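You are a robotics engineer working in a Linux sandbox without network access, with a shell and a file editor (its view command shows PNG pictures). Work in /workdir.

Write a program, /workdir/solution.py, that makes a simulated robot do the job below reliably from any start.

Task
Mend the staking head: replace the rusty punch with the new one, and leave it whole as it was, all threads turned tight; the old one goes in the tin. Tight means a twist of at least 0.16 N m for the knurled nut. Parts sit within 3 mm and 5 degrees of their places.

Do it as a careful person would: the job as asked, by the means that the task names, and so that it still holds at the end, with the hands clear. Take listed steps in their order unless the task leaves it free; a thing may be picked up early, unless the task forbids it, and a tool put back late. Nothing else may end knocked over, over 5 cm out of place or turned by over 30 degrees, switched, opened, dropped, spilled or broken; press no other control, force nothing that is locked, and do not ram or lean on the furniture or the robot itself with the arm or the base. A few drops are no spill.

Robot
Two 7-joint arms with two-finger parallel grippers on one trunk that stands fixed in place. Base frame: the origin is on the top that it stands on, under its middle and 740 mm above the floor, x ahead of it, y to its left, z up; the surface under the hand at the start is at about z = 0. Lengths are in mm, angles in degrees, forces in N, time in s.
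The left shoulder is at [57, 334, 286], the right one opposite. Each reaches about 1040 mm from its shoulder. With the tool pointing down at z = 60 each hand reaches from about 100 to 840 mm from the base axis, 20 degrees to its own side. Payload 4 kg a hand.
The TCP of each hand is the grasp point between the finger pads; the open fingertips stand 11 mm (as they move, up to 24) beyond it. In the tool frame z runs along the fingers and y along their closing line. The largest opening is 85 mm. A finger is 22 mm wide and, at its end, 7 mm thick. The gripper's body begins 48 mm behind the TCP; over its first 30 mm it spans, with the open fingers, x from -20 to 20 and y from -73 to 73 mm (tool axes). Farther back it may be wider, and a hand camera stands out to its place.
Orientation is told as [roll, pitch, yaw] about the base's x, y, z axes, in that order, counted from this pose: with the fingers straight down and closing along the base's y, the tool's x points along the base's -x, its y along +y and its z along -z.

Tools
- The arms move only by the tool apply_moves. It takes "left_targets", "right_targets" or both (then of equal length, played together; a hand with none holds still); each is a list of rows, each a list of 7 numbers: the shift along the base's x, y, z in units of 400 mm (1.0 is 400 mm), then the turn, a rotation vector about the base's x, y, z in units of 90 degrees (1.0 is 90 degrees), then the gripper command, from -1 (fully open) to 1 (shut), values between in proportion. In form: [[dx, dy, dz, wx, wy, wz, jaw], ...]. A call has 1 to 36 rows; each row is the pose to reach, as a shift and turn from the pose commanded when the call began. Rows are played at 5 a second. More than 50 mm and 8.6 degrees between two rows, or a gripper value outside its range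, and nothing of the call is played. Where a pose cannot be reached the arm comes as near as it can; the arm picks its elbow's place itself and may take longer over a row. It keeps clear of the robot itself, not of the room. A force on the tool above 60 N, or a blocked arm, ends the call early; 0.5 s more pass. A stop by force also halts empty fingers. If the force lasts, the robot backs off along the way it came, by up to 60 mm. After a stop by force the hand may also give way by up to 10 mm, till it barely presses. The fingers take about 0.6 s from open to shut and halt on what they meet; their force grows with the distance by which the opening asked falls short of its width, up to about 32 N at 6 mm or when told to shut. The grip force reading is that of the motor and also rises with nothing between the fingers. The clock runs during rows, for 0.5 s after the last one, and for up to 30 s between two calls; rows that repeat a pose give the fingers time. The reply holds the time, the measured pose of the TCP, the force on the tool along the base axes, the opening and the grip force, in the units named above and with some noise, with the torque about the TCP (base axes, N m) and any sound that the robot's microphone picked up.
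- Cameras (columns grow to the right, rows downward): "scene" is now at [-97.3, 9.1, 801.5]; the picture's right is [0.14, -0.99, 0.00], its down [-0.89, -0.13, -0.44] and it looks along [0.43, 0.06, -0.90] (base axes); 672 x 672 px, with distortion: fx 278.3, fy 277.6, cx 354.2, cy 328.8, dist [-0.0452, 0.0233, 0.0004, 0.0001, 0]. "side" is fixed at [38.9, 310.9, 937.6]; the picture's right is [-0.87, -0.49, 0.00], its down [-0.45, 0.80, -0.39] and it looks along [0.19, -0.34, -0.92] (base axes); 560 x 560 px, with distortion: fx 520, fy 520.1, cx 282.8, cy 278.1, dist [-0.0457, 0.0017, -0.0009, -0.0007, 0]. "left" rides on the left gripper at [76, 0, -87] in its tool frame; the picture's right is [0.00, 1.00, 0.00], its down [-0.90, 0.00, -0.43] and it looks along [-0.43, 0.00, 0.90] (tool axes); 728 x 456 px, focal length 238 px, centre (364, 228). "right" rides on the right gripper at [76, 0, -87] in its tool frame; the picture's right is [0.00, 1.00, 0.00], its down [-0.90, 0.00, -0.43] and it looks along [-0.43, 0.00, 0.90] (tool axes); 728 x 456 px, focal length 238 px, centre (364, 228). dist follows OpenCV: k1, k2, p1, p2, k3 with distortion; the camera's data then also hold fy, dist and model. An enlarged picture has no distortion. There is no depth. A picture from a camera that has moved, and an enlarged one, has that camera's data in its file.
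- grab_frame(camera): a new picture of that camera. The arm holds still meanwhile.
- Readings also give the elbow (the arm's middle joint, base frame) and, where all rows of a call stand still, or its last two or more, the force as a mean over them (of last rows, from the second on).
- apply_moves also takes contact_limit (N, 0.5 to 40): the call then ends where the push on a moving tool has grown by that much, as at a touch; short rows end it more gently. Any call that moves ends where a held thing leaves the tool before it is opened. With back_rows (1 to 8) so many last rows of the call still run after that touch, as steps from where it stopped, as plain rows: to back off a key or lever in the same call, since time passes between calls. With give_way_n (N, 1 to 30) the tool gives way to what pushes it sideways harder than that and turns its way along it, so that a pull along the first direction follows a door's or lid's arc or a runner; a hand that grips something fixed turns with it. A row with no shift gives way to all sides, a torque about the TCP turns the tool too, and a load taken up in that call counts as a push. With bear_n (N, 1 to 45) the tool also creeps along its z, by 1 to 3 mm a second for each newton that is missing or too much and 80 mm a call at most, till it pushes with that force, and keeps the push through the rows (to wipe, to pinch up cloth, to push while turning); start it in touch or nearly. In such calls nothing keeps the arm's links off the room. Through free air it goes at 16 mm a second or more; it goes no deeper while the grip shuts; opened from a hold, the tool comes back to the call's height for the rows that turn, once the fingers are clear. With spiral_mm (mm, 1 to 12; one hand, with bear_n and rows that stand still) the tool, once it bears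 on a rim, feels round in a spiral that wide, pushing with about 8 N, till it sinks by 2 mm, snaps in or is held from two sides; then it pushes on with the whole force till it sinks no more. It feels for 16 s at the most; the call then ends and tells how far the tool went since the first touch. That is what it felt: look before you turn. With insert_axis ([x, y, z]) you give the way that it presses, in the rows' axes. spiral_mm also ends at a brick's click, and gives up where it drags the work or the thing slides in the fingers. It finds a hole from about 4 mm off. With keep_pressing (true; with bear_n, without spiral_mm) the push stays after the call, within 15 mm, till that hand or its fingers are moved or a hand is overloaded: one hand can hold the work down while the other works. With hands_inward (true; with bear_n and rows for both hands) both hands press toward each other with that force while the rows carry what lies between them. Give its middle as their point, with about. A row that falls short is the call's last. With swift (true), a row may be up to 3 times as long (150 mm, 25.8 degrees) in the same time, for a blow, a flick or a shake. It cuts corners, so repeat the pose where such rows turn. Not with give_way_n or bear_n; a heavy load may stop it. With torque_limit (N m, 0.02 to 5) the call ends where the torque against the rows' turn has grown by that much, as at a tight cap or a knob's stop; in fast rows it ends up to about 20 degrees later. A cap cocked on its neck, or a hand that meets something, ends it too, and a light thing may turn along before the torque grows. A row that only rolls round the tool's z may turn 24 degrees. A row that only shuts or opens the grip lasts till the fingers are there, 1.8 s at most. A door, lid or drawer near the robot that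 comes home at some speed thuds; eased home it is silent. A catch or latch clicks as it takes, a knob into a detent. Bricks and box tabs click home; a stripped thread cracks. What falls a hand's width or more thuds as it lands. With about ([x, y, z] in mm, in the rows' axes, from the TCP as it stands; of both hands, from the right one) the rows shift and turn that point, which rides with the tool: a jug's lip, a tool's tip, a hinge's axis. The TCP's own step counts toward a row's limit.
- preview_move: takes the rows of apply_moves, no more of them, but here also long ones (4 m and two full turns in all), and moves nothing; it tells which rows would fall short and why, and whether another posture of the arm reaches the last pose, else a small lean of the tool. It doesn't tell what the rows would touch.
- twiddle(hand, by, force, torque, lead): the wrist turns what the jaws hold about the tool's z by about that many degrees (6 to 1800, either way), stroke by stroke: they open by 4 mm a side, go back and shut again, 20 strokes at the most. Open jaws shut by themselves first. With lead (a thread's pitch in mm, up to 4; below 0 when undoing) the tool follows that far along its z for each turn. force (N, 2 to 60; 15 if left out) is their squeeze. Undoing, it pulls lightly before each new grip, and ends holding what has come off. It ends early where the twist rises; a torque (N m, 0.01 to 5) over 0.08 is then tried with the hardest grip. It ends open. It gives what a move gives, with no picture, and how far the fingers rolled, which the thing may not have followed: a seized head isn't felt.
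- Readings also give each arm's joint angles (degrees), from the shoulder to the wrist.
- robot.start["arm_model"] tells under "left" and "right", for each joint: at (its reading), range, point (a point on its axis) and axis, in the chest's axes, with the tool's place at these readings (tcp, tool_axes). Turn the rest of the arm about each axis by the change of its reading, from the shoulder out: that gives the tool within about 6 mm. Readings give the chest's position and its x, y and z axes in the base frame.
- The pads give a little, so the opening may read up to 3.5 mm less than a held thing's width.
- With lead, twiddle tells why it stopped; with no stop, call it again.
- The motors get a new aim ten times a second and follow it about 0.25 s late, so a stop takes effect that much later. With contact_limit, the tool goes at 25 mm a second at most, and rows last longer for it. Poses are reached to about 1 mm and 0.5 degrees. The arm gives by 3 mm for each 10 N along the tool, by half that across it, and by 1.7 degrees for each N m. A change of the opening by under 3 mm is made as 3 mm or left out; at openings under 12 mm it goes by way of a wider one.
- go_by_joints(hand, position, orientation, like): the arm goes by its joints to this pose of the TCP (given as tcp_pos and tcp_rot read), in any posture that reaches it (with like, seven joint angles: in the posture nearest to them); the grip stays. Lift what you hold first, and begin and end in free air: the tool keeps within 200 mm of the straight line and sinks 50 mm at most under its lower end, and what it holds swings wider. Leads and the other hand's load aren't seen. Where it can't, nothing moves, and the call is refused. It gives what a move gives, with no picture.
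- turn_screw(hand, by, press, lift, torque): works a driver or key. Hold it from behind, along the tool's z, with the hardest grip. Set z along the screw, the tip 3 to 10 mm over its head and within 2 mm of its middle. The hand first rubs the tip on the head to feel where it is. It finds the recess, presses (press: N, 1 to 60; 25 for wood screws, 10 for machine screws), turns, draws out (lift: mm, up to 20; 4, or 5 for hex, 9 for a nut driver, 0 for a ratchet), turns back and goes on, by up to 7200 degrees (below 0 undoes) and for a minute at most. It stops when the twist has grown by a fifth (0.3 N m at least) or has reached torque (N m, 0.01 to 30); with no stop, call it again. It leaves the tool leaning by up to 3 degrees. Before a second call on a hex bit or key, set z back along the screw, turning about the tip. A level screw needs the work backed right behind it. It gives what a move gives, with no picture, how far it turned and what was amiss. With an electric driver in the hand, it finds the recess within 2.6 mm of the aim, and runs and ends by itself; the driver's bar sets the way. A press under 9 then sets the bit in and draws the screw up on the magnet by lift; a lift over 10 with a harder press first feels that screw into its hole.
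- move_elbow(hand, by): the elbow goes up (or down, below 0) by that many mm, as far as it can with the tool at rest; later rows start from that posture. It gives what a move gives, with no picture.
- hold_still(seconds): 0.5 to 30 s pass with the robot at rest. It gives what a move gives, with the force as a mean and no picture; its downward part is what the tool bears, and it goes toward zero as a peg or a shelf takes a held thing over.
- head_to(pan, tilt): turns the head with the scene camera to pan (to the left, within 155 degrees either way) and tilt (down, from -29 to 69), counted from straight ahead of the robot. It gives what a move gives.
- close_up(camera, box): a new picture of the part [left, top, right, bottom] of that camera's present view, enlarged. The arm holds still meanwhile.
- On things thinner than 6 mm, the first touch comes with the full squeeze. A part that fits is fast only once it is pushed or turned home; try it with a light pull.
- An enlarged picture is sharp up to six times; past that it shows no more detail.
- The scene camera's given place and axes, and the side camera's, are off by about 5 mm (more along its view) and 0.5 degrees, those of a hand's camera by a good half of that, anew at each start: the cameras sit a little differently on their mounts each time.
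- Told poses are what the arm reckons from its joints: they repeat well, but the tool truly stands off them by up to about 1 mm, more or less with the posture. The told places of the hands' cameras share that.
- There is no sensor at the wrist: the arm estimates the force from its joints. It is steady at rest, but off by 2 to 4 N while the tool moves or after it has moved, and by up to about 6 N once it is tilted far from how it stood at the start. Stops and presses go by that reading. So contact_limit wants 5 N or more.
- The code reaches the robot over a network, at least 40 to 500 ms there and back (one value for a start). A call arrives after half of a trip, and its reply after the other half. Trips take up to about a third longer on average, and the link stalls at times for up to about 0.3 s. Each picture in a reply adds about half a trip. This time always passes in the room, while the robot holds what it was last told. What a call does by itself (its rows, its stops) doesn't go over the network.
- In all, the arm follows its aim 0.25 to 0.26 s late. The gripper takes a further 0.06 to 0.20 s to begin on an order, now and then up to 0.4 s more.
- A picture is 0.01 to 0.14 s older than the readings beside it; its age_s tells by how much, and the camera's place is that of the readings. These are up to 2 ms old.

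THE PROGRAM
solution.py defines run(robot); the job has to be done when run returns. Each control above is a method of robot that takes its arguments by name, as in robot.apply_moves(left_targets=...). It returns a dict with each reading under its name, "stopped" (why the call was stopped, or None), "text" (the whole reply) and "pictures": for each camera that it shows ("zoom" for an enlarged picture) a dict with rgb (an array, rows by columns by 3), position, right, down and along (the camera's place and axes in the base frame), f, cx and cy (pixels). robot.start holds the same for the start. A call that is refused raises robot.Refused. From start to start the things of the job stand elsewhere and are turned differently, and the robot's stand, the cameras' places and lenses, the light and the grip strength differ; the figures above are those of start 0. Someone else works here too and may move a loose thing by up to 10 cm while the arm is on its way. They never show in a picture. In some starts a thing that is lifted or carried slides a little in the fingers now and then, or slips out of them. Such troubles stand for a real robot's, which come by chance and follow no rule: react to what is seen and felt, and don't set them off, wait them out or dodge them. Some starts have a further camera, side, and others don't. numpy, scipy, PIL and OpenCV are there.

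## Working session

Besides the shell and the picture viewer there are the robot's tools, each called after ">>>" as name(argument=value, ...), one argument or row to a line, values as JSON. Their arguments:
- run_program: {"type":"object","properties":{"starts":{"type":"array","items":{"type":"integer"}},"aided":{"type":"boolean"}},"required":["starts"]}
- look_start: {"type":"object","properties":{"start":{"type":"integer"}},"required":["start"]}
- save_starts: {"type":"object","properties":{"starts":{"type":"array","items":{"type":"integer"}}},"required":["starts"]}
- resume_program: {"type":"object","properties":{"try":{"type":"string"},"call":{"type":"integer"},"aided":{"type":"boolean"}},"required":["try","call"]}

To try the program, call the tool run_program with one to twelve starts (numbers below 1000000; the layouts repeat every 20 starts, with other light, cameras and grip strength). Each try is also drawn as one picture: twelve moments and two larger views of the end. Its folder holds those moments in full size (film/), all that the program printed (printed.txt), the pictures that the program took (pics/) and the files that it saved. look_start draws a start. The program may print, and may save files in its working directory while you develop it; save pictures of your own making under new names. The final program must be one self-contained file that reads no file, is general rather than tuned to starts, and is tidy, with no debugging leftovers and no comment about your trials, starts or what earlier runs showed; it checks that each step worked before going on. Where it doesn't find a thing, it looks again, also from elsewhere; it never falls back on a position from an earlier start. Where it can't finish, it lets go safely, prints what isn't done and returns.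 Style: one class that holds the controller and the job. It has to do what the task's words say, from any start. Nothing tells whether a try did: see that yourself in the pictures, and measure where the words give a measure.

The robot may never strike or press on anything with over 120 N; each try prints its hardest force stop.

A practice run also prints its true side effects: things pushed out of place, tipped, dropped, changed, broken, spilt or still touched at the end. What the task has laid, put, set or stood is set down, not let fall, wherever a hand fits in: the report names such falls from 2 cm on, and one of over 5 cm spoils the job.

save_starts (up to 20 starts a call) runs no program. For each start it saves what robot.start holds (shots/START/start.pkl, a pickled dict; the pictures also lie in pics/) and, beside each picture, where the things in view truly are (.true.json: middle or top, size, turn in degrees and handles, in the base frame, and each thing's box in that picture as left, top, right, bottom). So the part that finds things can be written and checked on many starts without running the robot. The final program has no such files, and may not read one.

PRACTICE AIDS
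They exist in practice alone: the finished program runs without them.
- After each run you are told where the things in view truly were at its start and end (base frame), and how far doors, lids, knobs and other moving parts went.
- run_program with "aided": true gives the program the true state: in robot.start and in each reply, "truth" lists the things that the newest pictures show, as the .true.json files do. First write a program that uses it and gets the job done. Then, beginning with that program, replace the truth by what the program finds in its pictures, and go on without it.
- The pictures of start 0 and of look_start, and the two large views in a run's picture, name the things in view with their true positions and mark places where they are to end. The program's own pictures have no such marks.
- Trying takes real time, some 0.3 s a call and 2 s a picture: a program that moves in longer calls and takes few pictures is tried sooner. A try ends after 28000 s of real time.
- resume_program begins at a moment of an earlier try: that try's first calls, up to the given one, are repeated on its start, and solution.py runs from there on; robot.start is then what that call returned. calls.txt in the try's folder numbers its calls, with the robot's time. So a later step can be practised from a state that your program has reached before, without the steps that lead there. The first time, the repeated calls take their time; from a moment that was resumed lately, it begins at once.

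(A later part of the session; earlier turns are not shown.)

View /workdir/runs/026_start45/film.png

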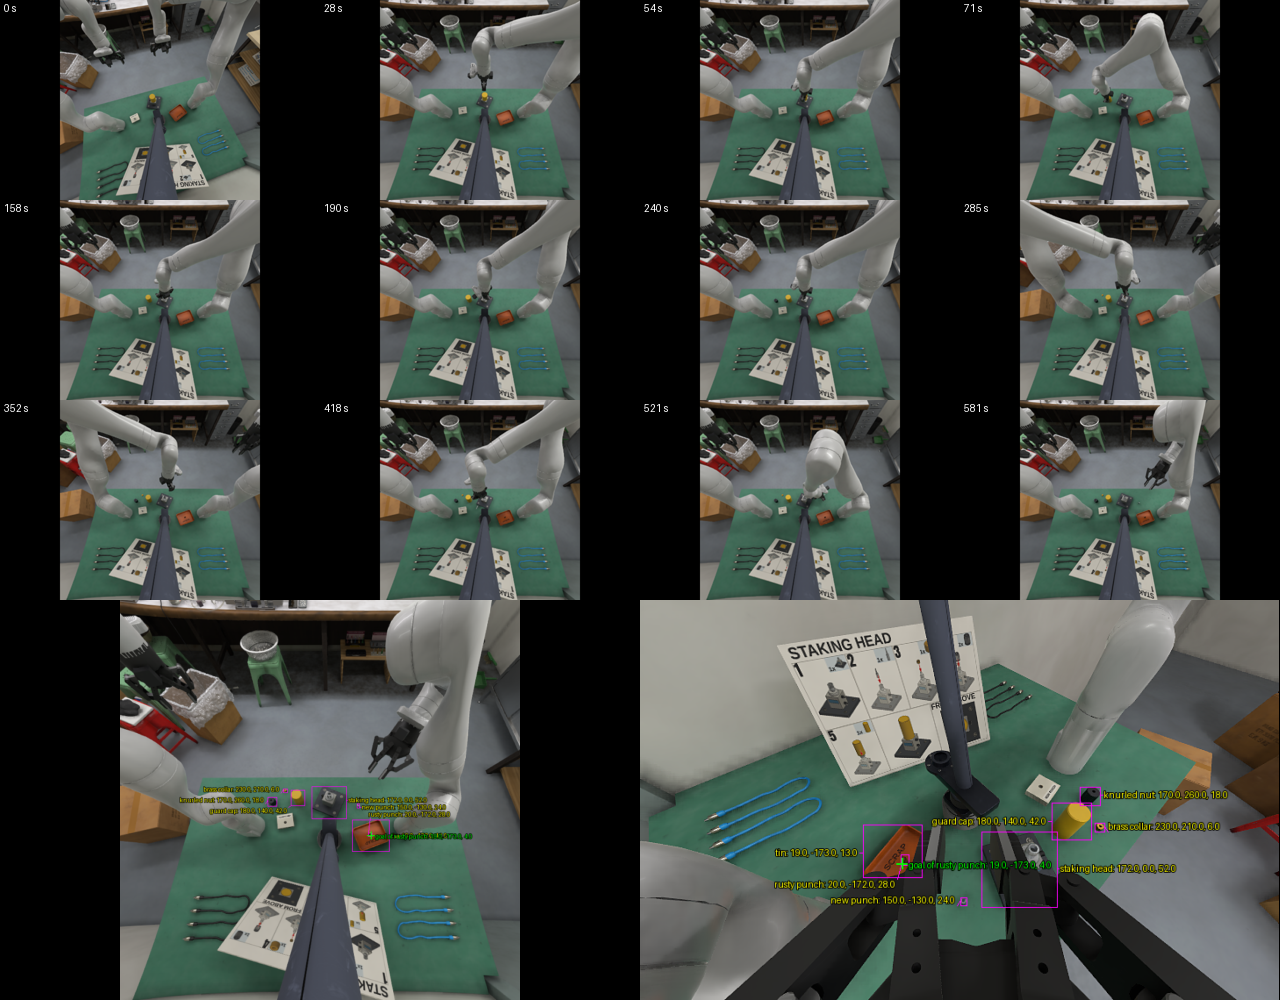

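```bash
cd /workdir; ls; ls dev; wc -l dev/core.py; sed -n 1,420p dev/core.py
```

```text
dev
pics
runs
shots
solution.py
start0
base.py
core.py
core_020.py
core_024.py
ds.py
e1.py
e10.py
e2.py
e3.py
e4.py
e5.py
e6.py
e7.py
e8.py
e9.py
ed.py
f_cap.py
f_drop.py
f_mast.py
f_move.py
f_post.py
fs.py
fs2.py
fs3.py
fs4.py
fv.py
harness.py
hh.py
hs.py
hv.py
idd.py
idt.py
lg.sh
lv.py
mk.sh
mont.py
ov.py
qs.py
r.py
refit.py
st.py
t1.py
t10.py
t11.py
t12.py
t2.py
t3.py
t4.py
t5.py
t6.py
t7.py
t8.py
t9.py
vis.py
1442 dev/core.py
"""Mend the staking head: swap its rusty punch for the new one and put it together again.

The head camera gives the layout of the bench. The hand cameras place each part by fitting the
edges of its profile to an enlarged picture. Lengths are in mm, angles in degrees, forces in N.

A pose is (middle of a part's base, 3 x 3 axes whose z runs up the part).
A stance is [x, y, z, yaw, pitch] of a tool; a pitch above 0 raises its camera.
"""
from functools import lru_cache
from itertools import product
from types import SimpleNamespace as Record

import cv2
import numpy as np
from scipy.spatial.transform import Rotation

UP = np.array([0.0, 0.0, 1.0])
LEVEL = np.eye(3)

# The hand, in its tool frame.
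TOOL_DOWN = np.diag([-1.0, 1.0, -1.0])
WIDE_OPEN = 85.0
WRIST = 310.0
PAD = Record(half=10.95, length=37.45, rubber=1.62, thick=6.7, corner=4.9)
CAMERA_AT = np.array([76.4, 0.0, -86.9])
CAMERA_AXES = np.array([[0, 1, 0], [-0.9026, 0, -0.4305], [-0.4305, 0, 0.9026]])
PITCH_RANGE = (-36, 66)
ROOMY, SNUG = 19.0, 8.0
CLEAR_HEIGHT = 165.0
PARK_AT = (380.0, 470.0, 380.0)
PARK_JOINTS = (-23.0, 5.0, 0.0, 88.0, 0.0, 88.0, 0.0)

# Profiles of the round things: (height, radius, whether that ring is a sharp edge).
# The glint is what shows of a lying steel punch, whose flanks mirror the bench.
SHAPES = {name: Record(outer=np.array(outer, float), bore=np.array(bore, float)) for name, outer, bore in (
    ('cap', [(0, 22.55, 1), (82, 22.55, 1), (84, 20.5, 1)], [(0, 20, 1), (80, 20, 0)]),
    ('nut', [(0, 14.4, 1), (8, 14.5, 0), (8, 15, 0), (33, 15, 0), (33, 14.5, 0), (35, 14.5, 1), (36, 13.5, 1)],
     [(0, 11.3, 1), (1.3, 10, 1), (33, 10, 0), (33, 3.85, 0), (36, 3.85, 1)]),
    ('collar', [(0, 7.2, 1), (0.7, 7.9, 1), (10.3, 7.9, 1), (11, 7.2, 1)],
     [(0, 3.5, 1), (1, 2.85, 1), (10, 2.85, 1), (11, 3.5, 1)]),
    ('punch', [(0, 4.7, 1), (0.4, 5, 1), (24, 5, 1), (24, 2.45, 1), (37, 2.5, 0), (39.5, 1.1, 0), (47, 1.1, 1),
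               (48, 0.4, 0)], [(0, 0, 0)]),
    ('glint', [(0, 4.7, 0), (0.4, 4, 1), (24, 4, 1), (24, 2, 0), (37, 2, 0), (39.5, 0.9, 0), (47, 0.9, 1), (48, 0.4, 0)],
     [(0, 0, 0)]),
    ('holder', [(66, 18.85, 1), (73, 18.85, 1), (75, 17.4, 1), (75, 6, 0), (82, 6, 0), (82, 9.75, 1),
                (102.8, 9.75, 1), (104, 8.75, 1)], [(94, 5.2, 0), (102.5, 5.2, 1), (104, 6.1, 1)]))}

# seat: height of the base on the head; rest: the same before it is screwed down; push: force that seats it;
# grip, side_grip: how far the pads stay from the base of the standing and of the lying part.
CAP, NUT, COLLAR, OLD, NEW = 'guard cap', 'knurled nut', 'brass collar', 'rusty punch', 'new punch'
PARTS = {
    CAP: Record(shape='cap', length=84, radius=22.5, seat=66, rest=66, push=20, grip=42, side_grip=30, colour='yellow'),
    NUT: Record(shape='nut', length=36, radius=15, seat=98, rest=102, push=7, grip=2, side_grip=3, colour='dark'),
    COLLAR: Record(shape='collar', length=11, radius=7.9, seat=118, rest=118, push=7, grip=1.6, side_grip=-2,
                   colour='brass'),
    OLD: Record(shape='punch', length=48, radius=5, seat=94, rest=94, push=8, grip=13, side_grip=5, colour='orange'),
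    NEW: Record(shape='punch', length=48, radius=5, seat=94, rest=94, push=8, grip=13, side_grip=5, colour='grey')}
PLATE_TOP, BODY_TOP, HOLDER_TOP = 14.0, 66.0, 104.0
BLOCK_TOP, BLOCK_FLOOR, TIN_TOP, TIN_FLOOR = 16.0, 6.0, 25.0, 4.0
SEAT_PLAY = 2.6
THREAD_LEAD, NUT_TORQUE, STROKE = 1.5, 0.3, 100.0

# Ranges of hue, saturation and brightness; the brightness is relative to that of the bench.
COLOURS = {'bench': ((58, 45, 0.3), (96, 255, 9)), 'yellow': ((18, 115, 0.4), (31, 255, 9)),
           'brass': ((14, 90, 0.25), (36, 255, 9)), 'orange': ((3, 95, 0.3), (15, 255, 9)),
           'white': ((0, 0, 1.25), (180, 75, 9)), 'grey': ((0, 0, 0.6), (180, 60, 9)),
           'dark': ((0, 0, 0), (180, 255, 0.55)), 'slate': ((0, 0, 0.1), (180, 110, 1.15))}

# The map of the bench: the x and y of each cell.
CELL = 2.0
MAP = np.stack(np.meshgrid(np.arange(-120, 600, CELL), np.arange(-520, 520, CELL), indexing='ij'), -1)

EDGE_BINS = 12
FIT_OK, FIT_SURE = 0.5, 0.68
ATTEMPTS = 5


class Mender:
    """The controller and the job. A step that fails raises RuntimeError and is begun anew."""

    def __init__(self, robot):
        self.robot = robot
        self.readings = robot.start
        self.lenses = robot.start['pictures']
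        chest = np.array(robot.start['chest position'], float)
        self.shoulders = {hand: chest + [*robot.start['arm_model'][hand]['point'][0][:2], 0]
                          for hand in ('left', 'right')}
        self.hand = 'right'
        self.parked = set()
        self.openings = dict.fromkeys(self.shoulders, WIDE_OPEN)
        self.mounts = {}
        self.held = None
        self.stack = [OLD, COLLAR, NUT, CAP]
        self.places = {}
        self.misses = []
        self.stuck = None
        self.pan = 0
        self.head = self.head_yaw = self.tin = self.block = None
        self.first_view = self.free = self.inside = self.leaflet = None
        self.scene_error = np.zeros(2)

    # ------------------------------------------------------------------ the job

    def run(self):
        steps = [('find the head, the tin and the new punch', self.find_layout, ())]
        steps += [(f'take off the {part}', self.take_off, (part,)) for part in (CAP, NUT, COLLAR)]
        steps += [(f'put the {OLD} in the tin', self.scrap, ())]
        steps += [(f'fit the {part}', self.put_on, (part,)) for part in (NEW, COLLAR, NUT, CAP)]
        steps += [('take the hands away', self.park_both, ())]
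        for index, (title, step, arguments) in enumerate(steps):
            if not self.attempt(title, step, arguments):
                print('Not done:', '; '.join(entry[0] for entry in steps[index:]))
                self.attempt('take the hands away', self.park_both, ())
                return
        print('The staking head is mended.')

    def attempt(self, title, step, arguments):
        for count in range(ATTEMPTS):
            try:
                if count and self.first_view:
                    self.survey()
                step(*arguments)
                self.stuck = None
                return True
            except RuntimeError as trouble:
                print(f'Trying to {title}: {trouble}.')
                self.let_go()
        return False

    def let_go(self):
        """Leave the hand empty and above everything."""
        try:
            if self.held:
                self.set_down(self.held.part)
        except RuntimeError as trouble:
            print(f'Setting down: {trouble}.')
        try:
            if self.held:
                self.lower(self.stance() * [1, 1, 0, 1, 1], 6)
                self.release()
            self.rise()
        except RuntimeError as trouble:
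            print(f'Letting go: {trouble}.')
            self.held = None

    def take_off(self, part):
        self.pick(part)
        self.set_down(part)

    def scrap(self):
        if self.in_tin(self.locate(OLD)):
            return
        self.pick(OLD)
        for _ in range(4):
            aim = self.tin.at
            stances = self.stances_over(aim, TIN_FLOOR, self.resting_pitch(self.held.pose)[0])
            hover = self.go_best([(self.rate(stance, OLD), stance, 0) for stance in stances], 60)
            self.find_tin_from_hand()
            if np.linalg.norm(self.tin.at - aim) < 15:
                break
        else:
            raise RuntimeError('the tin does not stay under the hand')
        self.stand_on(OLD, self.tin.at, TIN_FLOOR, hover[3])
        self.find_tin_from_hand()
        if not self.in_tin(self.locate(OLD)):
            raise RuntimeError('the punch is not in the tin')

    def put_on(self, part):
        for _ in range(5):
            self.pick(part)
            if self.fits_in(self.held):
                break
            self.set_down(part)
        else:
            raise RuntimeError('it cannot be gripped upright')
        self.insert(part)
        if part == NUT:
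            self.tighten()
        self.look_from_above(self.head + UP * 120, on_head=True)
        pose = self.see_on_head(part)
        if pose is None or pose[0][2] - self.head[2] > PARTS[part].seat + SEAT_PLAY:
            self.forget(part)
            raise RuntimeError('it does not sit in its place')

    # ------------------------------------------------------------------ handling parts

    def pick(self, part):
        """Grip a part wherever it is and lift it clear."""
        for _ in range(6):
            seen = self.close_in(part)
            if seen is not None:
                break
        else:
            raise RuntimeError(f'the fingers do not get round the {part}')
        grasp, on_head = self.grasp(part, seen, self.tool()), part in self.stack
        if on_head and part == NUT:
            self.unscrew(seen[0][2])
        else:
            self.fingers(0)
        if abs(self.width() - grasp.width + 0.7) > 2.8:
            self.misses.append(self.stance())
            if not on_head:
                self.forget(part)
            raise RuntimeError(f'the fingers closed to {self.width():.1f} mm, not on the {part}')
        self.forget(part)
        self.held, self.misses = grasp, []
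        now = self.stance()
        lift = max(self.stack_top() + 8 - self.lowest(now), 15) if on_head else 15
        if self.move([self.raised(now, lift)], step=4, contact_limit=25):
            self.release()
            raise RuntimeError(f'the {part} does not come free')

    def close_in(self, part):
        """Bring open fingers round a part; return its pose, or None if that has to be tried again."""
        pose = self.locate(part)
        lift = self.prism_of(part, pose).top - self.bottom(part, pose) + 48 - PARTS[part].grip * self.stands(pose)
        hover = self.go_with_best_hand(self.grips(part, pose), lift, self.tin.at if part == OLD else self.head)
        if hover is None:
            self.make_room(part, pose)
            return None
        seen = self.see_on_head(part, 16) if part in self.stack else self.see_loose(part, pose, 22)
        planned = self.raised(hover, -lift)
        if seen is None:
            self.misses.append(planned)
            self.forget(part)
            return None
        self.places[part] = seen
        turn = 0 if self.stands(pose) else self.wrap(self.bearing(seen[1][:, 2]) - self.bearing(pose[1][:, 2]))
        offset = Rotation.from_euler('z', turn, degrees=True).apply(planned[:3] - self.middle(part, pose))
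        grip = np.r_[self.middle(part, seen) + offset, planned[3] + turn, planned[4]]
        before, after = (self.clearance(stance, part, self.openings[self.hand]) for stance in (planned, grip))
        if seen[1][:, 2] @ pose[1][:, 2] < 0.8 or (part not in self.stack and after < min(before, 3) - 2):
            return None
        self.move([np.r_[grip[:2], hover[2], grip[3:]]])
        if self.lower(grip, 8):
            return seen if part in self.stack else self.see_loose(part, seen, 8) or seen
        self.rise()
        self.misses.append(grip)
        return None

    def make_room(self, part, pose):
        """Take a bigger part away from beside one that no grip reaches."""
        here = self.middle(part, pose)[:2]
        gaps = {other: self.distance(self.prism_of(other, place), here) for other, place in self.places.items()
                if place is not None and other not in self.stack and PARTS[other].radius > PARTS[part].radius}
        if min(gaps.values(), default=np.inf) > 90:
            if part not in self.stack:
                self.misses.append(np.r_[self.middle(part, pose), 0, 0])
                self.forget(part)
            raise RuntimeError(f'neither hand gets to the {part}')
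        self.take_off(min(gaps, key=gaps.get))

    def grips(self, part, pose):
        """The ways to take a part, across or by its ends, straight or leaning, as (cost, stance, opening)."""
        yaws, pitches = range(0, 360, 15), (0, 20, 32, -20, -33)
        if part in self.stack:
            pitches = (0,) if part == NUT else (0, 20, 32)
        elif not self.stands(pose):
            yaws = self.bearing(pose[1][:, 2]) + np.arange(0, 360, 180 if part == CAP else 90)
            pitches = (0, 20, 40, 60, -15, -30)
        elif pose[1][2, 2] < 0:
            pitches = (0, 20, 60, -30)
        return [self.fit_grip(part, pose, self.grip_stance(part, pose, yaw, pitch)) for yaw, pitch in product(yaws, pitches)]

    def fit_grip(self, part, pose, stance):
        """Price a grip; where it is tight, narrow the jaws or take the part nearer to the edge of the pads."""
        grasp = self.grasp(part, pose, (stance[:3], self.frame(stance)))
        turns = self.resting_pitch(grasp.pose)[1]
        regrips = 0 if part == OLD else turns + 0.3 * (not self.fits_in(grasp))
        missed = sum(np.linalg.norm(miss[:3] - stance[:3]) < 20 and abs(self.wrap(2 * (miss[3] - stance[3]))) < 70
                     for miss in self.misses)
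        loose = part not in self.stack
        asides = (0, 6, -6) if loose and (turns or self.stands(pose)) else (0,)
        ups = (0, 8.5) if loose and part in (CAP, NUT) else (0,)
        best = (np.inf, stance, WIDE_OPEN)
        for aside, up, slack in product(asides, ups, (ROOMY, SNUG)):
            cost = 200 * regrips + 250 * missed + 6 * abs(aside) + 5 * up + 3 * (ROOMY - slack)
            if cost < best[0]:
                shifted = stance + [*aside * self.heading(stance[3]) + UP * up, 0, 0]
                option = (cost + self.crowding(shifted, part, grasp.width + slack), shifted, grasp.width + slack)
                best = min(best, option, key=lambda entry: entry[0])
        return best

    def set_down(self, part):
        """Put the held part on a free spot, as near to upright as the grip allows."""
        pitch, turns = self.resting_pitch(self.held.pose)
        options = []
        for price, spot in self.spots():
            for stance in self.stances_over(spot, 0, pitch):
                cost = price + self.rate(stance, part)
                if turns == 1:
                    cost += self.cost_to_stand_up(part, self.held_pose(stance))
                options.append((cost, stance, 0))
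        hover = self.go_best(options, 25)
        self.stand_on(part, self.middle(part, self.held_pose(hover))[:2], 0, hover[3])

    def cost_to_stand_up(self, part, pose):
        stances = [self.grip_stance(part, pose, self.bearing(pose[1][:, 2]) + turn, pitch)
                   for turn, pitch in ((0, 60), (180, -30))]
        return min(self.crowding(stance, part, 2 * PARTS[part].radius + ROOMY) + self.effort(hand, stance)
                   for hand in self.shoulders for stance in stances)

    def stand_on(self, part, spot, ground, yaw):
        """Lower the held part till it touches, let it go and see how it stays."""
        self.check_hold()
        goal = self.stances_over(spot, ground, self.resting_pitch(self.held.pose)[0], [yaw])[0]
        self.move([self.raised(goal, 20)])
        self.lower(self.raised(goal, -8), 6, slack=13)
        if self.stance()[2] > goal[2] + 6:
            self.rise()
            self.free[np.linalg.norm(MAP - spot, axis=2) < 40] = 0
            raise RuntimeError(f'something is under the {part}')
        pose = self.settled(part, self.held_pose(self.stance()), ground)
        self.release()
        self.move([self.raised(self.stance(), self.prism_of(part, pose).top + 50 - self.lowest(self.stance()))])
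        self.places[part] = self.see_loose(part, pose, 8)

    def insert(self, part):
        """Line the held part up with the head, push it home and let it go."""
        spec = PARTS[part]
        for attempt in range(3):
            pitch = self.resting_pitch(self.held.pose)[0]
            options = [(self.rate(stance, part, on_head=True), stance, 0)
                       for stance in self.stances_over(self.head[:2], spec.rest, pitch)]
            aim = self.go_best(options, self.stack_top() + 22 - spec.rest, back=32)
            self.check_hold()
            if not self.find_axis(self.view_of_head(), 8):
                raise RuntimeError('the head is not seen from the hand')
            pitch, turns = self.resting_pitch(self.held.pose)
            if turns:
                raise RuntimeError(f'the {part} has turned in the fingers')
            home = self.stances_over(self.head[:2], self.head[2] + spec.rest, pitch, [aim[3]])[0]
            above = self.raised(home, self.stack_top() + 6 - spec.rest)
            self.move([np.r_[home[:2], aim[2], home[3:]], above], step=10)
            if self.check_hold():
                continue
            self.lower(self.raised(home, -8), spec.push, slack=10.5)
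            if self.stance()[2] > home[2] + 4.5 and attempt:
                self.stay(bear_n=spec.push, spiral_mm=4, insert_axis=[0, 0, -1])
            if self.stance()[2] < home[2] + 4.5:
                self.release()
                self.stack.append(part)
                self.places[part] = (self.head + UP * spec.seat, LEVEL)
                return
            self.move([np.r_[self.stance()[:2], aim[2], home[3:]]], step=4)
        raise RuntimeError(f'the {part} does not go in')

    def unscrew(self, height):
        """Undo the nut that sits at a height and end holding it; the last turns go with a light pull."""
        spec, yaw = PARTS[NUT], self.stance()[3]
        if height - self.head[2] < spec.rest - 2:
            reply = self.call('twiddle', hand=self.hand, by=-720, force=30, torque=0.5, lead=-THREAD_LEAD)
            if self.width() < 2 * spec.radius + 2:
                self.openings[self.hand] = 0
                return
            if reply['stopped']:
                raise RuntimeError(f'the nut does not turn ({reply["stopped"]})')
        grip = self.grip_stance(NUT, (self.head + UP * spec.rest, LEVEL), yaw - STROKE / 2, 0)
        stalls = 0
        for _ in range(14):
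            self.fingers(2 * spec.radius + 14)
            self.move([self.stance() + [0, 0, 0, self.turn_toward(grip) / 2, 0], grip])
            self.fingers(0)
            stalls += self.move([self.stance() + [0, 0, 1.5, STROKE, 0]], torque_limit=0.42)
            if not self.move([self.raised(self.stance(), 8)], step=0.6, contact_limit=6):
                return
            if stalls == 3:
                break
        raise RuntimeError('the nut does not come off')

    def tighten(self):
        """Screw the nut down till the twist rises, and rises again at once in a new grip."""
        spec = PARTS[NUT]
        self.move([self.grip_stance(NUT, (self.head + UP * spec.rest, LEVEL), self.stance()[3], 0)], step=5)
        for _ in range(6):
            reply = self.call('twiddle', hand=self.hand, by=1800, force=20, torque=NUT_TORQUE, lead=THREAD_LEAD)
            if reply['stopped'] and 'rose to the torque' not in reply['stopped']:
                break
            if reply['stopped'] and float(reply['fingers rolled']) < 45:
                self.fingers(2 * spec.radius + ROOMY)
                return
        self.fingers(2 * spec.radius + ROOMY)
        raise RuntimeError(f'the nut is not tight ({reply["stopped"] or "it keeps turning"})')

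    def release(self):
        width, self.held = self.held.width, None
        self.fingers(width + ROOMY)

    def forget(self, part):
        """A part is no longer where it was known to be."""
        self.places[part] = None
        if part in self.stack:
            self.stack.remove(part)

    def locate(self, part):
        if part in self.stack:
            return self.places.get(part) or (self.head + UP * PARTS[part].seat, LEVEL)
        if self.places.get(part) is None:
            self.places[part] = self.search(part)
        return self.places[part]

    def in_tin(self, pose):
        return self.distance(self.tin, self.middle(OLD, pose)[:2]) < -5 and pose[0][2] < TIN_TOP + 30

    # ------------------------------------------------------------------ geometry of grips

    @staticmethod
    def frame(stance):
        return Rotation.from_euler('yz', [stance[4], stance[3]], degrees=True).as_matrix() @ TOOL_DOWN

    @staticmethod
    def raised(stance, by):
        return stance + [0, 0, by, 0, 0]

    @staticmethod
    def wrap(angle):
        return (angle + 180) % 360 - 180

    @staticmethod
    def heading(yaw):
```

```bash
cd /workdir; sed -n 420,900p dev/core.py
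```

```text
    def heading(yaw):
        return np.array([np.cos(np.radians(yaw)), np.sin(np.radians(yaw)), 0])

    @staticmethod
    def bearing(direction):
        return np.degrees(np.arctan2(direction[1], direction[0]))

    @staticmethod
    def stands(pose):
        return abs(pose[1][2, 2]) > 0.7

    @staticmethod
    def axes_along(axis):
        z = axis / np.linalg.norm(axis)
        x = np.cross(LEVEL[np.abs(z).argmin()], z)
        x /= np.linalg.norm(x)
        return np.column_stack([x, np.cross(z, x), z])

    @staticmethod
    def turned(pose, pivot, axis, angles):
        return [(pivot + turn @ (pose[0] - pivot), turn @ pose[1])
                for turn in Rotation.from_rotvec(np.outer(angles, axis), degrees=True).as_matrix()]

    @staticmethod
    def tip(width):
        """How far the fingertips stand beyond the TCP: they swing on 57.5 mm links."""
        return -33.3 + np.sqrt(57.5 ** 2 - (width / 2 - 5.6) ** 2)

    @staticmethod
    def middle(part, pose):
        return pose[0] + pose[1][:, 2] * PARTS[part].length / 2

    @staticmethod
    def resting_pitch(in_tool):
        """The pitch to set a held part down with, and how many quarter turns that leaves it from upright."""
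        axis = in_tool[1][:, 2]
        if abs(axis[1]) > 0.7:
            return 0, 1
        upright = np.degrees(np.arctan2(axis[0], -axis[2]))
        for quarters in (0, 1, -1, 2):
            pitch = Mender.wrap(upright + 90 * quarters)
            if PITCH_RANGE[0] <= pitch <= PITCH_RANGE[1]:
                return pitch, abs(quarters)

    def pad_reach(self, axes, width, direction):
        """How far the pads stand out from the TCP in a direction."""
        along = direction @ axes
        return ((PAD.half - PAD.corner) * abs(along[0]) + (self.tip(width) - PAD.corner) * along[2] + PAD.corner)

    def grasp(self, part, pose, tool):
        """How a part sits in a tool once the jaws have centred and squared it."""
        spec, axis = PARTS[part], pose[1][:, 2] @ tool[1]
        by_ends = abs(axis[1]) > 0.7
        axes = self.axes_along(axis * ([0, 1, 0] if by_ends else [1, 0, 1]))
        middle = (self.middle(part, pose) - tool[0]) @ tool[1] * [1, 0, 1]
        return Record(part=part, pose=(middle - axes[:, 2] * spec.length / 2, axes),
                      width=spec.length if by_ends else 2 * spec.radius)

    def fits_in(self, grasp):
        """Whether a part can go on the head as it is held."""
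        pitch, turns = self.resting_pitch(grasp.pose)
        return turns == 0 and -15 < pitch < 40

    def grip_stance(self, part, pose, yaw, pitch):
        spec, axis, middle = PARTS[part], pose[1][:, 2], self.middle(part, pose)
        axes = self.frame([0, 0, 0, yaw, pitch])
        by_ends = abs(axis @ axes[:, 1]) > 0.7
        width = spec.length if by_ends else 2 * spec.radius
        if self.stands(pose) or by_ends:
            corner = np.clip(-pitch / 30, -1, 1) * (PAD.half - PAD.corner)
            at = np.r_[(middle - axes @ [corner, 0, self.tip(width) - PAD.corner])[:2], middle[2]]
        else:
            at = pose[0] + axis * (spec.side_grip + self.pad_reach(axes, width, -axis))
        low = spec.grip - spec.length / 2 if self.stands(pose) else max(1.5 - spec.radius, -12)
        return np.r_[at + UP * (low + self.pad_reach(axes, width, -UP)), yaw, pitch]

    def held_pose(self, stance):
        axes = self.frame(stance)
        return stance[:3] + axes @ self.held.pose[0], axes @ self.held.pose[1]

    def bottom(self, part, pose):
        spec, rise = PARTS[part], pose[1][2, 2]
        return pose[0][2] + min(rise, 0) * spec.length - spec.radius * np.sqrt(max(1 - rise ** 2, 0))

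    def settled(self, part, pose, ground):
        """The pose in which a part comes to rest when it is let go just above the ground."""
        spec, standing = PARTS[part], self.stands(pose)
        axes = self.axes_along(pose[1][:, 2] * ([0, 0, 1] if standing else [1, 1, 0]))
        middle = np.r_[self.middle(part, pose)[:2], ground + (spec.length / 2 if standing else spec.radius)]
        return middle - axes[:, 2] * spec.length / 2, axes

    def lowest(self, stance):
        """The height of the lowest point of the hand and of what it holds."""
        low = stance[2] - self.pad_reach(self.frame(stance), self.held.width if self.held else 20, -UP)
        return min(low, self.bottom(self.held.part, self.held_pose(stance))) if self.held else low

    def stances_over(self, spot, ground, pitch, yaws=range(0, 360, 20)):
        """Stances in which the held part rests on the ground with its middle over a spot."""
        stances = []
        for yaw in yaws:
            stance = np.array([0, 0, 0, yaw, pitch], float)
            middle = self.middle(self.held.part, self.held_pose(stance))
            stances.append(stance + [*(spot - middle[:2]), ground - self.lowest(stance), 0, 0])
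        return stances

    # ------------------------------------------------------------------ room to work

    @staticmethod
    def prism(at, top, half=(0, 0), radius=0, yaw=0):
        c, s = np.cos(np.radians(yaw)), np.sin(np.radians(yaw))
        return Record(at=np.array(at[:2], float), top=top, half=np.array(half, float), radius=radius,
                      axes=np.array([[c, -s], [s, c]]))

    @staticmethod
    def distance(prism, xy):
        """Signed distance from the footprint of a prism."""
        q = np.abs((xy - prism.at) @ prism.axes) - prism.half
        return np.linalg.norm(q.clip(0), axis=-1) + q.max(-1).clip(None, 0) - prism.radius

    @staticmethod
    def on_map(layer, xy):
        index = np.clip(np.round((xy - MAP[0, 0]) / CELL).astype(int), 0, np.array(layer.shape) - 1)
        return layer[index[..., 0], index[..., 1]]

    def prism_of(self, part, pose):
        spec, axis, middle = PARTS[part], pose[1][:, 2], self.middle(part, pose)
        if self.stands(pose):
            return self.prism(middle, middle[2] + spec.length / 2, radius=spec.radius)
        return self.prism(middle, middle[2] + spec.radius, (spec.length / 2, spec.radius), yaw=self.bearing(axis))

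    def stack_top(self):
        return max([HOLDER_TOP] + [PARTS[part].seat + PARTS[part].length for part in self.stack])

    def platforms(self):
        """Flat tops that a part can lie on, besides the bench."""
        floor = Record(**{**vars(self.tin), 'top': TIN_FLOOR})
        return [self.prism(self.head, PLATE_TOP, (60, 60), yaw=self.head_yaw), self.block, floor]

    def head_fittings(self):
        """The body of the head and the screws in its plate."""
        screws = [self.head + 61 * self.heading(self.head_yaw + turn) for turn in range(45, 360, 90)]
        return [self.prism(self.head, BODY_TOP, (26, 26), yaw=self.head_yaw)] + [
            self.prism(at, PLATE_TOP + 3, radius=7) for at in screws]

    def obstacles(self, but=None, on_head=False):
        ahead = self.heading(self.pan)
        mast = [self.prism((0, 0), 115, radius=50), self.prism(35 * ahead, 115, (40, 28), yaw=self.pan),
                self.prism(-65 * ahead, 900, radius=55)]
        prisms = self.platforms() + self.head_fittings() + mast + [self.tin]
        prisms += [self.prism(shoulder, 420, radius=55) for shoulder in self.shoulders.values()]
        if not on_head:
            prisms += [self.prism(self.head, 75, radius=19), self.prism(self.head, self.stack_top(), radius=max(
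                [10] + [PARTS[part].radius for part in self.stack]))]
        return prisms + [self.prism_of(part, pose) for part, pose in self.places.items()
                         if pose is not None and part != but and part not in self.stack]

    @staticmethod
    @lru_cache
    def hand_points(opening):
        """Points on the fingers, the links, the camera and the wrist, in the tool frame."""
        z, y = Mender.tip(opening), opening / 2
        boxes = (((-11, y, z - 36), (11, y + 7, z - 1)), ((-7, y + 13, z - 36), (7, y + 13, z - 7)),
                 ((-15, y, z - 36), (15, y + 24, z - 36)), ((-20, 5, z - 50), (20, 58 + 0.2 * opening, z - 50)),
                 ((-20, 5, -80), (20, 58 + 0.2 * opening, -80)), ((60, 6, -120), (100, 18, -76)),
                 ((40, 6, -115), (80, 46, -115)))
        points = [np.stack(np.meshgrid(*[np.linspace(a, b, int(np.ceil((b - a) / 11)) + 1) for a, b in zip(*box)]),
                           -1).reshape(-1, 3) for box in boxes]
        points += [[43 * Mender.heading(yaw) - UP * back for yaw in range(0, 181, 20) for back in range(75, 350, 25)]]
        points = np.vstack(points)
        return np.vstack([points, points * [1, -1, 1]])

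    def gap(self, points, prisms, at):
        """The least distance of points from the prisms and the leaflet; the tin is hollow for work at a place in it."""
        gaps = [np.maximum(self.on_map(self.leaflet, points[:, :2]) - 4, points[:, 2] - 275).min()]
        for prism in prisms:
            flat = self.distance(prism, points[:, :2])
            if prism is self.tin and self.distance(prism, at[:2]) < 0:
                flat = np.abs(flat - 9) - 12
            gaps.append(np.maximum(flat, points[:, 2] - prism.top).min())
        return min(gaps)

    def clearance(self, stance, part, opening, on_head=False):
        floor = self.lowest(stance)
        prisms = [prism for prism in self.obstacles(part, on_head or part in self.stack) if prism.top > floor + 0.3]
        return self.gap(stance[:3] + self.hand_points(opening) @ self.frame(stance).T, prisms, stance)

    def strain(self, hand, stance):
        """How far the wrist is outside the comfortable range from its shoulder and from the mast."""
        wrist = stance[:3] - WRIST * self.frame(stance)[:, 2]
        span = np.linalg.norm(wrist - self.shoulders[hand])
        return max(300 - span, span - 600, 0) + 200 * (span < 250 or span > 715) + max(120 - np.hypot(*wrist[:2]), 0)

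    def easy_yaw(self, hand, at):
        """The yaw that leaves the last joint in the middle of its range."""
        return self.bearing(self.shoulders[hand][:2] - at[:2])

    def crowding(self, stance, part, opening, on_head=False):
        """The cost of a stance by how near the hand comes to other things."""
        gap = self.clearance(stance, part, opening, on_head)
        return 2 * max(30 - gap, 0) + 10 * max(6 - gap, 0) + 80 * max(1 - gap, 0) if gap > -3 else np.inf

    def effort(self, hand, stance):
        """The cost of a stance by how far it leans, twists and strains an arm."""
        twist = abs(self.wrap(stance[3] - self.easy_yaw(hand, stance)))
        return max(0.7 * stance[4], -1.6 * stance[4]) + 0.1 * twist + max(twist - 130, 0) + 0.6 * self.strain(hand, stance)

    def rate(self, stance, part=None, on_head=False):
        """The whole cost of a stance for the working hand, with room to let go."""
        opening = self.held.width + ROOMY if self.held else WIDE_OPEN
        return self.crowding(stance, part, opening, on_head) + self.effort(self.hand, stance)

    def spots(self):
        """Free places on the bench, well off its edges, near the head and in reach, each with its cost."""
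        xy = MAP[::5, ::5].reshape(-1, 2)
        room = np.min([self.on_map(self.free, xy)] + [self.distance(prism, xy) for prism in self.obstacles()], 0)
        span = np.linalg.norm(xy - self.shoulders[self.hand][:2], axis=1)
        way = np.linalg.norm(xy - self.head[:2], axis=1)
        wants = ((2, 65 - room), (0.3, 100 - room), (0.5, 150 - self.on_map(self.inside, xy)), (0.1, way), (0.5, way - 300),
                 (0.5, 300 - span), (0.5, span - 600), (0.5, 120 - xy[:, 0]), (0.4, 210 - np.linalg.norm(xy, axis=1)))
        cost = sum(weight * lack.clip(0) for weight, lack in wants)
        cost[(room < 28) | (xy[:, 0] < 50)] = np.inf
        spots = []
        while len(spots) < 8 and np.isfinite(cost.min()):
            spots.append((cost.min(), xy[cost.argmin()]))
            cost[np.linalg.norm(xy - spots[-1][1], axis=1) < 40] = np.inf
        return spots

    # ------------------------------------------------------------------ motion

    def call(self, name, **arguments):
        try:
            reply = getattr(self.robot, name)(**arguments)
        except self.robot.Refused as refusal:
            raise RuntimeError(f'{name} was refused: {refusal}') from refusal
        if 'left_tcp_pos' in reply:
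            self.readings = reply
        if self.held and ('left the tool' in (reply['stopped'] or '') or self.width() < 1.5):
            part, self.held = self.held.part, None
            self.call('hold_still', seconds=2)
            raise RuntimeError(f'the {part} left the fingers')
        return reply

    def width(self):
        return self.readings[f'{self.hand}_grip_width']

    def stance(self):
        _, pitch, yaw = self.readings[f'{self.hand}_tcp_rot']
        return np.array([*self.readings[f'{self.hand}_tcp_pos'], yaw, pitch], float)

    def tool(self):
        turn = Rotation.from_euler('xyz', self.readings[f'{self.hand}_tcp_rot'], degrees=True)
        return self.stance()[:3], turn.as_matrix() @ TOOL_DOWN

    def between(self, goals, step, turn):
        """Stances from the present one through the goals, each yaw reached by the shorter way."""
        path = [self.stance()]
        for goal in goals:
            change = goal - path[-1]
            change[3] = self.wrap(change[3])
            count = int(max(np.linalg.norm(change[:3]) / step, np.linalg.norm(change[3:]) / turn)) + 1
            path += list(path[-1] + np.outer(np.arange(1, count + 1) / count, change))
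        return path[1:]

    def rows(self, path):
        origin, axes = self.tool()
        jaw = 1 - 2 * self.openings[self.hand] / WIDE_OPEN
        return {f'{self.hand}_targets': [
            np.r_[(stance[:3] - origin) / 400,
                  Rotation.from_matrix(self.frame(stance) @ axes.T).as_rotvec(degrees=True) / 90, jaw].tolist()
            for stance in path]}

    def move(self, goals, step=40, **options):
        """Go through the goals; tell whether a touch ended the move."""
        self.parked.discard(self.hand)
        path = self.between(goals, step, 7.5)
        while path:
            count = 36 if np.ptp([stance[3] for stance in path[:36]]) < 160 else 22
            rows, path = path[:count], path[count:]
            stopped = self.call('apply_moves', **self.rows(rows), **options)['stopped']
            if stopped and options:
                return True
            if stopped or np.linalg.norm(self.stance()[:3] - rows[-1][:3]) > 12:
                raise RuntimeError(f'the {self.hand} arm stopped short ({stopped or "out of reach"})')
        return False

    def lower(self, goal, force, slack=1.5):
        """Go straight down till a touch; tell whether it got to within the slack of the goal."""
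        for _ in range(3):
            start = self.stance()[2]
            self.move([np.r_[goal[:2], start, goal[3:]], goal], step=2 if self.held else 4, contact_limit=force)
            if self.stance()[2] < goal[2] + slack:
                return True
            if self.stance()[2] > start - 1.5 or force > 10:
                break
        return False

    def fingers(self, opening):
        self.openings[self.hand] = opening
        self.stay()

    def stay(self, **options):
        row = [0] * 6 + [1 - 2 * self.openings[self.hand] / WIDE_OPEN]
        self.call('apply_moves', **{f'{self.hand}_targets': [row] * 2}, **options)

    def clear_height(self, stance):
        return stance[2] + CLEAR_HEIGHT - self.lowest(stance)

    def rise(self):
        if not self.held and self.openings[self.hand] == 0:
            self.fingers(min(max(self.width() + 18, 32), WIDE_OPEN))
        now = self.stance()
        if now[2] < self.clear_height(now):
            self.move([np.r_[now[:2], self.clear_height(now), now[3:]]], step=20)

    def turn_toward(self, goal):
        """The turn to the yaw of a stance that leaves the last joint nearest to the middle of its range."""
        now = self.stance()
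        side = 1 if self.hand == 'right' else -1
        drift = self.wrap(self.easy_yaw(self.hand, goal) - self.easy_yaw(self.hand, now))
        roll = self.readings[f'{self.hand}_joint angles'][6] - side * drift
        turn = self.wrap(goal[3] - now[3])
        return min((turn - 360, turn, turn + 360), key=lambda option: abs(roll + side * option))

    def route(self, goal, onward=()):
        """A way to a stance above everything on the bench that the arm can follow, or None."""
        now = self.stance()
        height = max(self.clear_height(now), self.clear_height(goal))
        first = np.r_[now[:2], max(now[2], height), now[3:]]
        last = np.r_[goal[:2], max(goal[2], height), now[3] + self.turn_toward(goal), goal[4]]
        for bend in (0, 120):
            goals = [first + (last - first) * share + [bend * (0 < share < 1), 0, 0, 0, 0]
                     for share in (0, 1 / 3, 2 / 3, 1)] + [goal]
            text = self.call('preview_move', **self.rows(self.between(goals + list(onward), 300, 60)))['text']
            if 'every row is in reach' in text:
                return goals
            if 'no clear posture' in text:
                break
        return None

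    def go_best(self, options, lift, back=0, required=True):
        """Go over the cheapest (cost, stance, opening) that the arm reaches; return where the hand hovers."""
        for cost, stance, opening in sorted(options, key=lambda option: option[0])[:40]:
            if not np.isfinite(cost):
                break
            hover = stance + [*back * self.heading(stance[3]) + UP * lift, 0, 0]
            goals = self.route(hover, [self.raised(stance, lift), stance])
            if goals:
                self.move(goals[:-1])
                self.openings[self.hand] = opening
                self.move(goals[-1:], step=25)
                return hover
        if required:
            self.stuck = self.hand
            raise RuntimeError('no clear way leads there')
        return None

    def go_with_best_hand(self, options, lift, onward=None):
        """The same with the hand that has it easier there and at the place to go on to; None if neither gets there."""
        priced = {}
        for hand in self.shoulders:
            extra = 25 * (hand != self.hand)
            if onward is not None:
                extra += self.strain(hand, np.r_[onward[:2], 60, 0, 0]) / 2 + 400 * (hand == self.stuck)
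            priced[hand] = [(cost + extra + self.effort(hand, stance), stance, opening)
                            for cost, stance, opening in options if np.isfinite(cost)]
        for hand in sorted(filter(priced.get, priced), key=lambda name: min(option[0] for option in priced[name])):
            self.use(hand)
            hover = self.go_best(priced[hand], lift, required=False)
            if hover is not None:
                return hover
        return None

    def use(self, hand):
        if hand != self.hand:
            self.park()
            self.hand = hand
        if hand not in self.mounts:
            self.calibrate()

    def park(self):
        """Take the hand to its own side, with the elbow out of the other arm's way."""
        if self.hand in self.parked:
            return
        self.rise()
        side = np.sign(self.shoulders[self.hand][1])
        at, joints = np.multiply(PARK_AT, [1, side, 1]), np.multiply(PARK_JOINTS, [side, 1, 1, 1, 1, 1, 1])
        yaw = float(self.easy_yaw(self.hand, at))
        goals = self.route(np.r_[at, yaw, 0])
        self.move(goals or [self.raised(self.stance(), max(340 - self.stance()[2], 0))])
        if not goals or np.abs(self.readings[f'{self.hand}_joint angles'] - joints).max() > 40:
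            self.call('go_by_joints', hand=self.hand, position=at.tolist(), orientation=[0, 0, yaw], like=joints.tolist())
        self.parked.add(self.hand)

    def park_both(self):
        working = self.hand
        for hand in sorted(self.shoulders, key=lambda name: -abs(self.readings[f'{name}_tcp_pos'][1])):
            self.hand = hand
            self.park()
        self.hand = working

    # ------------------------------------------------------------------ pictures

    def picture(self, camera, box=None):
        """A picture with its camera; a hand camera's place is corrected by its calibration."""
        if box is None:
            data = self.call('grab_frame', camera=camera)['pictures'][camera]
        else:
            data = self.call('close_up', camera=camera, box=[float(edge) for edge in box])['pictures']['zoom']
        view = Record(rgb=np.ascontiguousarray(data['rgb']), f=data['f'], centre=np.array([data['cx'], data['cy']]) - 0.5,
                      eye=np.array(data['position'], float), tool=None, near=None, enough=30, width=self.width(),
                      axes=np.array([data['right'], data['down'], data['along']], float))
        if camera in self.mounts:
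            axes = Rotation.from_matrix(view.axes.T @ CAMERA_AXES).as_matrix()
            view.tool = (view.eye - axes @ CAMERA_AT, axes)
            view.eye, view.axes = view.tool[0] + axes @ self.mounts[camera][0], self.mounts[camera][1] @ axes.T
        return view

    def close_view(self, point, size):
        """An enlarged picture from the hand that shows so many mm round a point."""
        origin, axes = self.tool()
        at, looks = self.mounts[self.hand]
        local = looks @ ((point - origin) @ axes - at)
        lens = self.lenses[self.hand]
        frame = np.array(lens['rgb'].shape[1::-1], float)
        half = np.clip(size * lens['f'] * np.linalg.norm(local) / local[2] ** 2, 42, frame[1] / 2) * frame / frame[1]
        middle = np.clip(local[:2] / local[2] * lens['f'] + [lens['cx'], lens['cy']], half, frame - half)
        return self.picture(self.hand, [*(middle - half), *(middle + half)])

    def scene_view(self):
        self.park_both()
        lens = self.lenses['scene']
        half = 0.55 * lens['f']
        view = self.picture('scene', [lens['cx'] - half, lens['cy'] - half, lens['cx'] + half, lens['cy'] + half])
        view.eye[:2] += self.scene_error
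        return view

    @staticmethod
    def project(view, points):
        local = (points - view.eye) @ view.axes.T
        return local[..., :2] / local[..., 2:].clip(1) * view.f + view.centre

    def flatten(self, view, image, height):
        """An image of a view laid on the map, as if all in it were at one height."""
        pixels = self.project(view, np.dstack([MAP, np.full(MAP.shape[:2], height)])).astype(np.float32)
        return cv2.remap(image, pixels[..., 0], pixels[..., 1], cv2.INTER_LINEAR)

    @staticmethod
    def coloured(view, colour):
        hsv = cv2.cvtColor(cv2.blur(view.rgb, (3, 3)), cv2.COLOR_RGB2HSV).astype(np.float32)
        low, high = COLOURS['bench']
        bench = (hsv[..., 0] > low[0]) & (hsv[..., 0] < high[0]) & (hsv[..., 1] > low[1])
        hsv[..., 2] /= np.median(hsv[..., 2][bench]) if bench.mean() > 0.03 else 100
        return np.float32(cv2.inRange(hsv, *COLOURS[colour]) > 0)

    @staticmethod
    def mean_over(layer, pattern):
        return cv2.filter2D(np.float32(layer), -1, np.float32(pattern) / pattern.sum(), borderType=cv2.BORDER_CONSTANT)

    @staticmethod
    def depth_in(region):
        """For each cell of a region on the map, the distance to its border."""
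        return cv2.distanceTransform(np.uint8(region), cv2.DIST_L2, 3).clip(0, 500) * CELL

    def ring_mean(self, layer, inner, outer):
        span = np.arange(-int(outer / CELL), int(outer / CELL) + 1) * CELL
        radius = np.hypot(*np.meshgrid(span, span))
        return self.mean_over(layer, (radius >= inner) & (radius <= outer))

    # ------------------------------------------------------------------ the layout of the bench

    def find_layout(self):
        """Look from the head, and from other angles as long as something is missing."""
        self.park_both()
        self.head = self.tin = self.block = None
        for pan, tilt in ((0, 69), (35, 66), (-35, 66), (0, 52)):
            self.call('head_to', pan=pan, tilt=tilt)
            self.pan = pan
            view = self.scene_view()
            self.find_head(view)
            if self.head is not None:
                self.tin = self.tin or self.find_tin(view)
```

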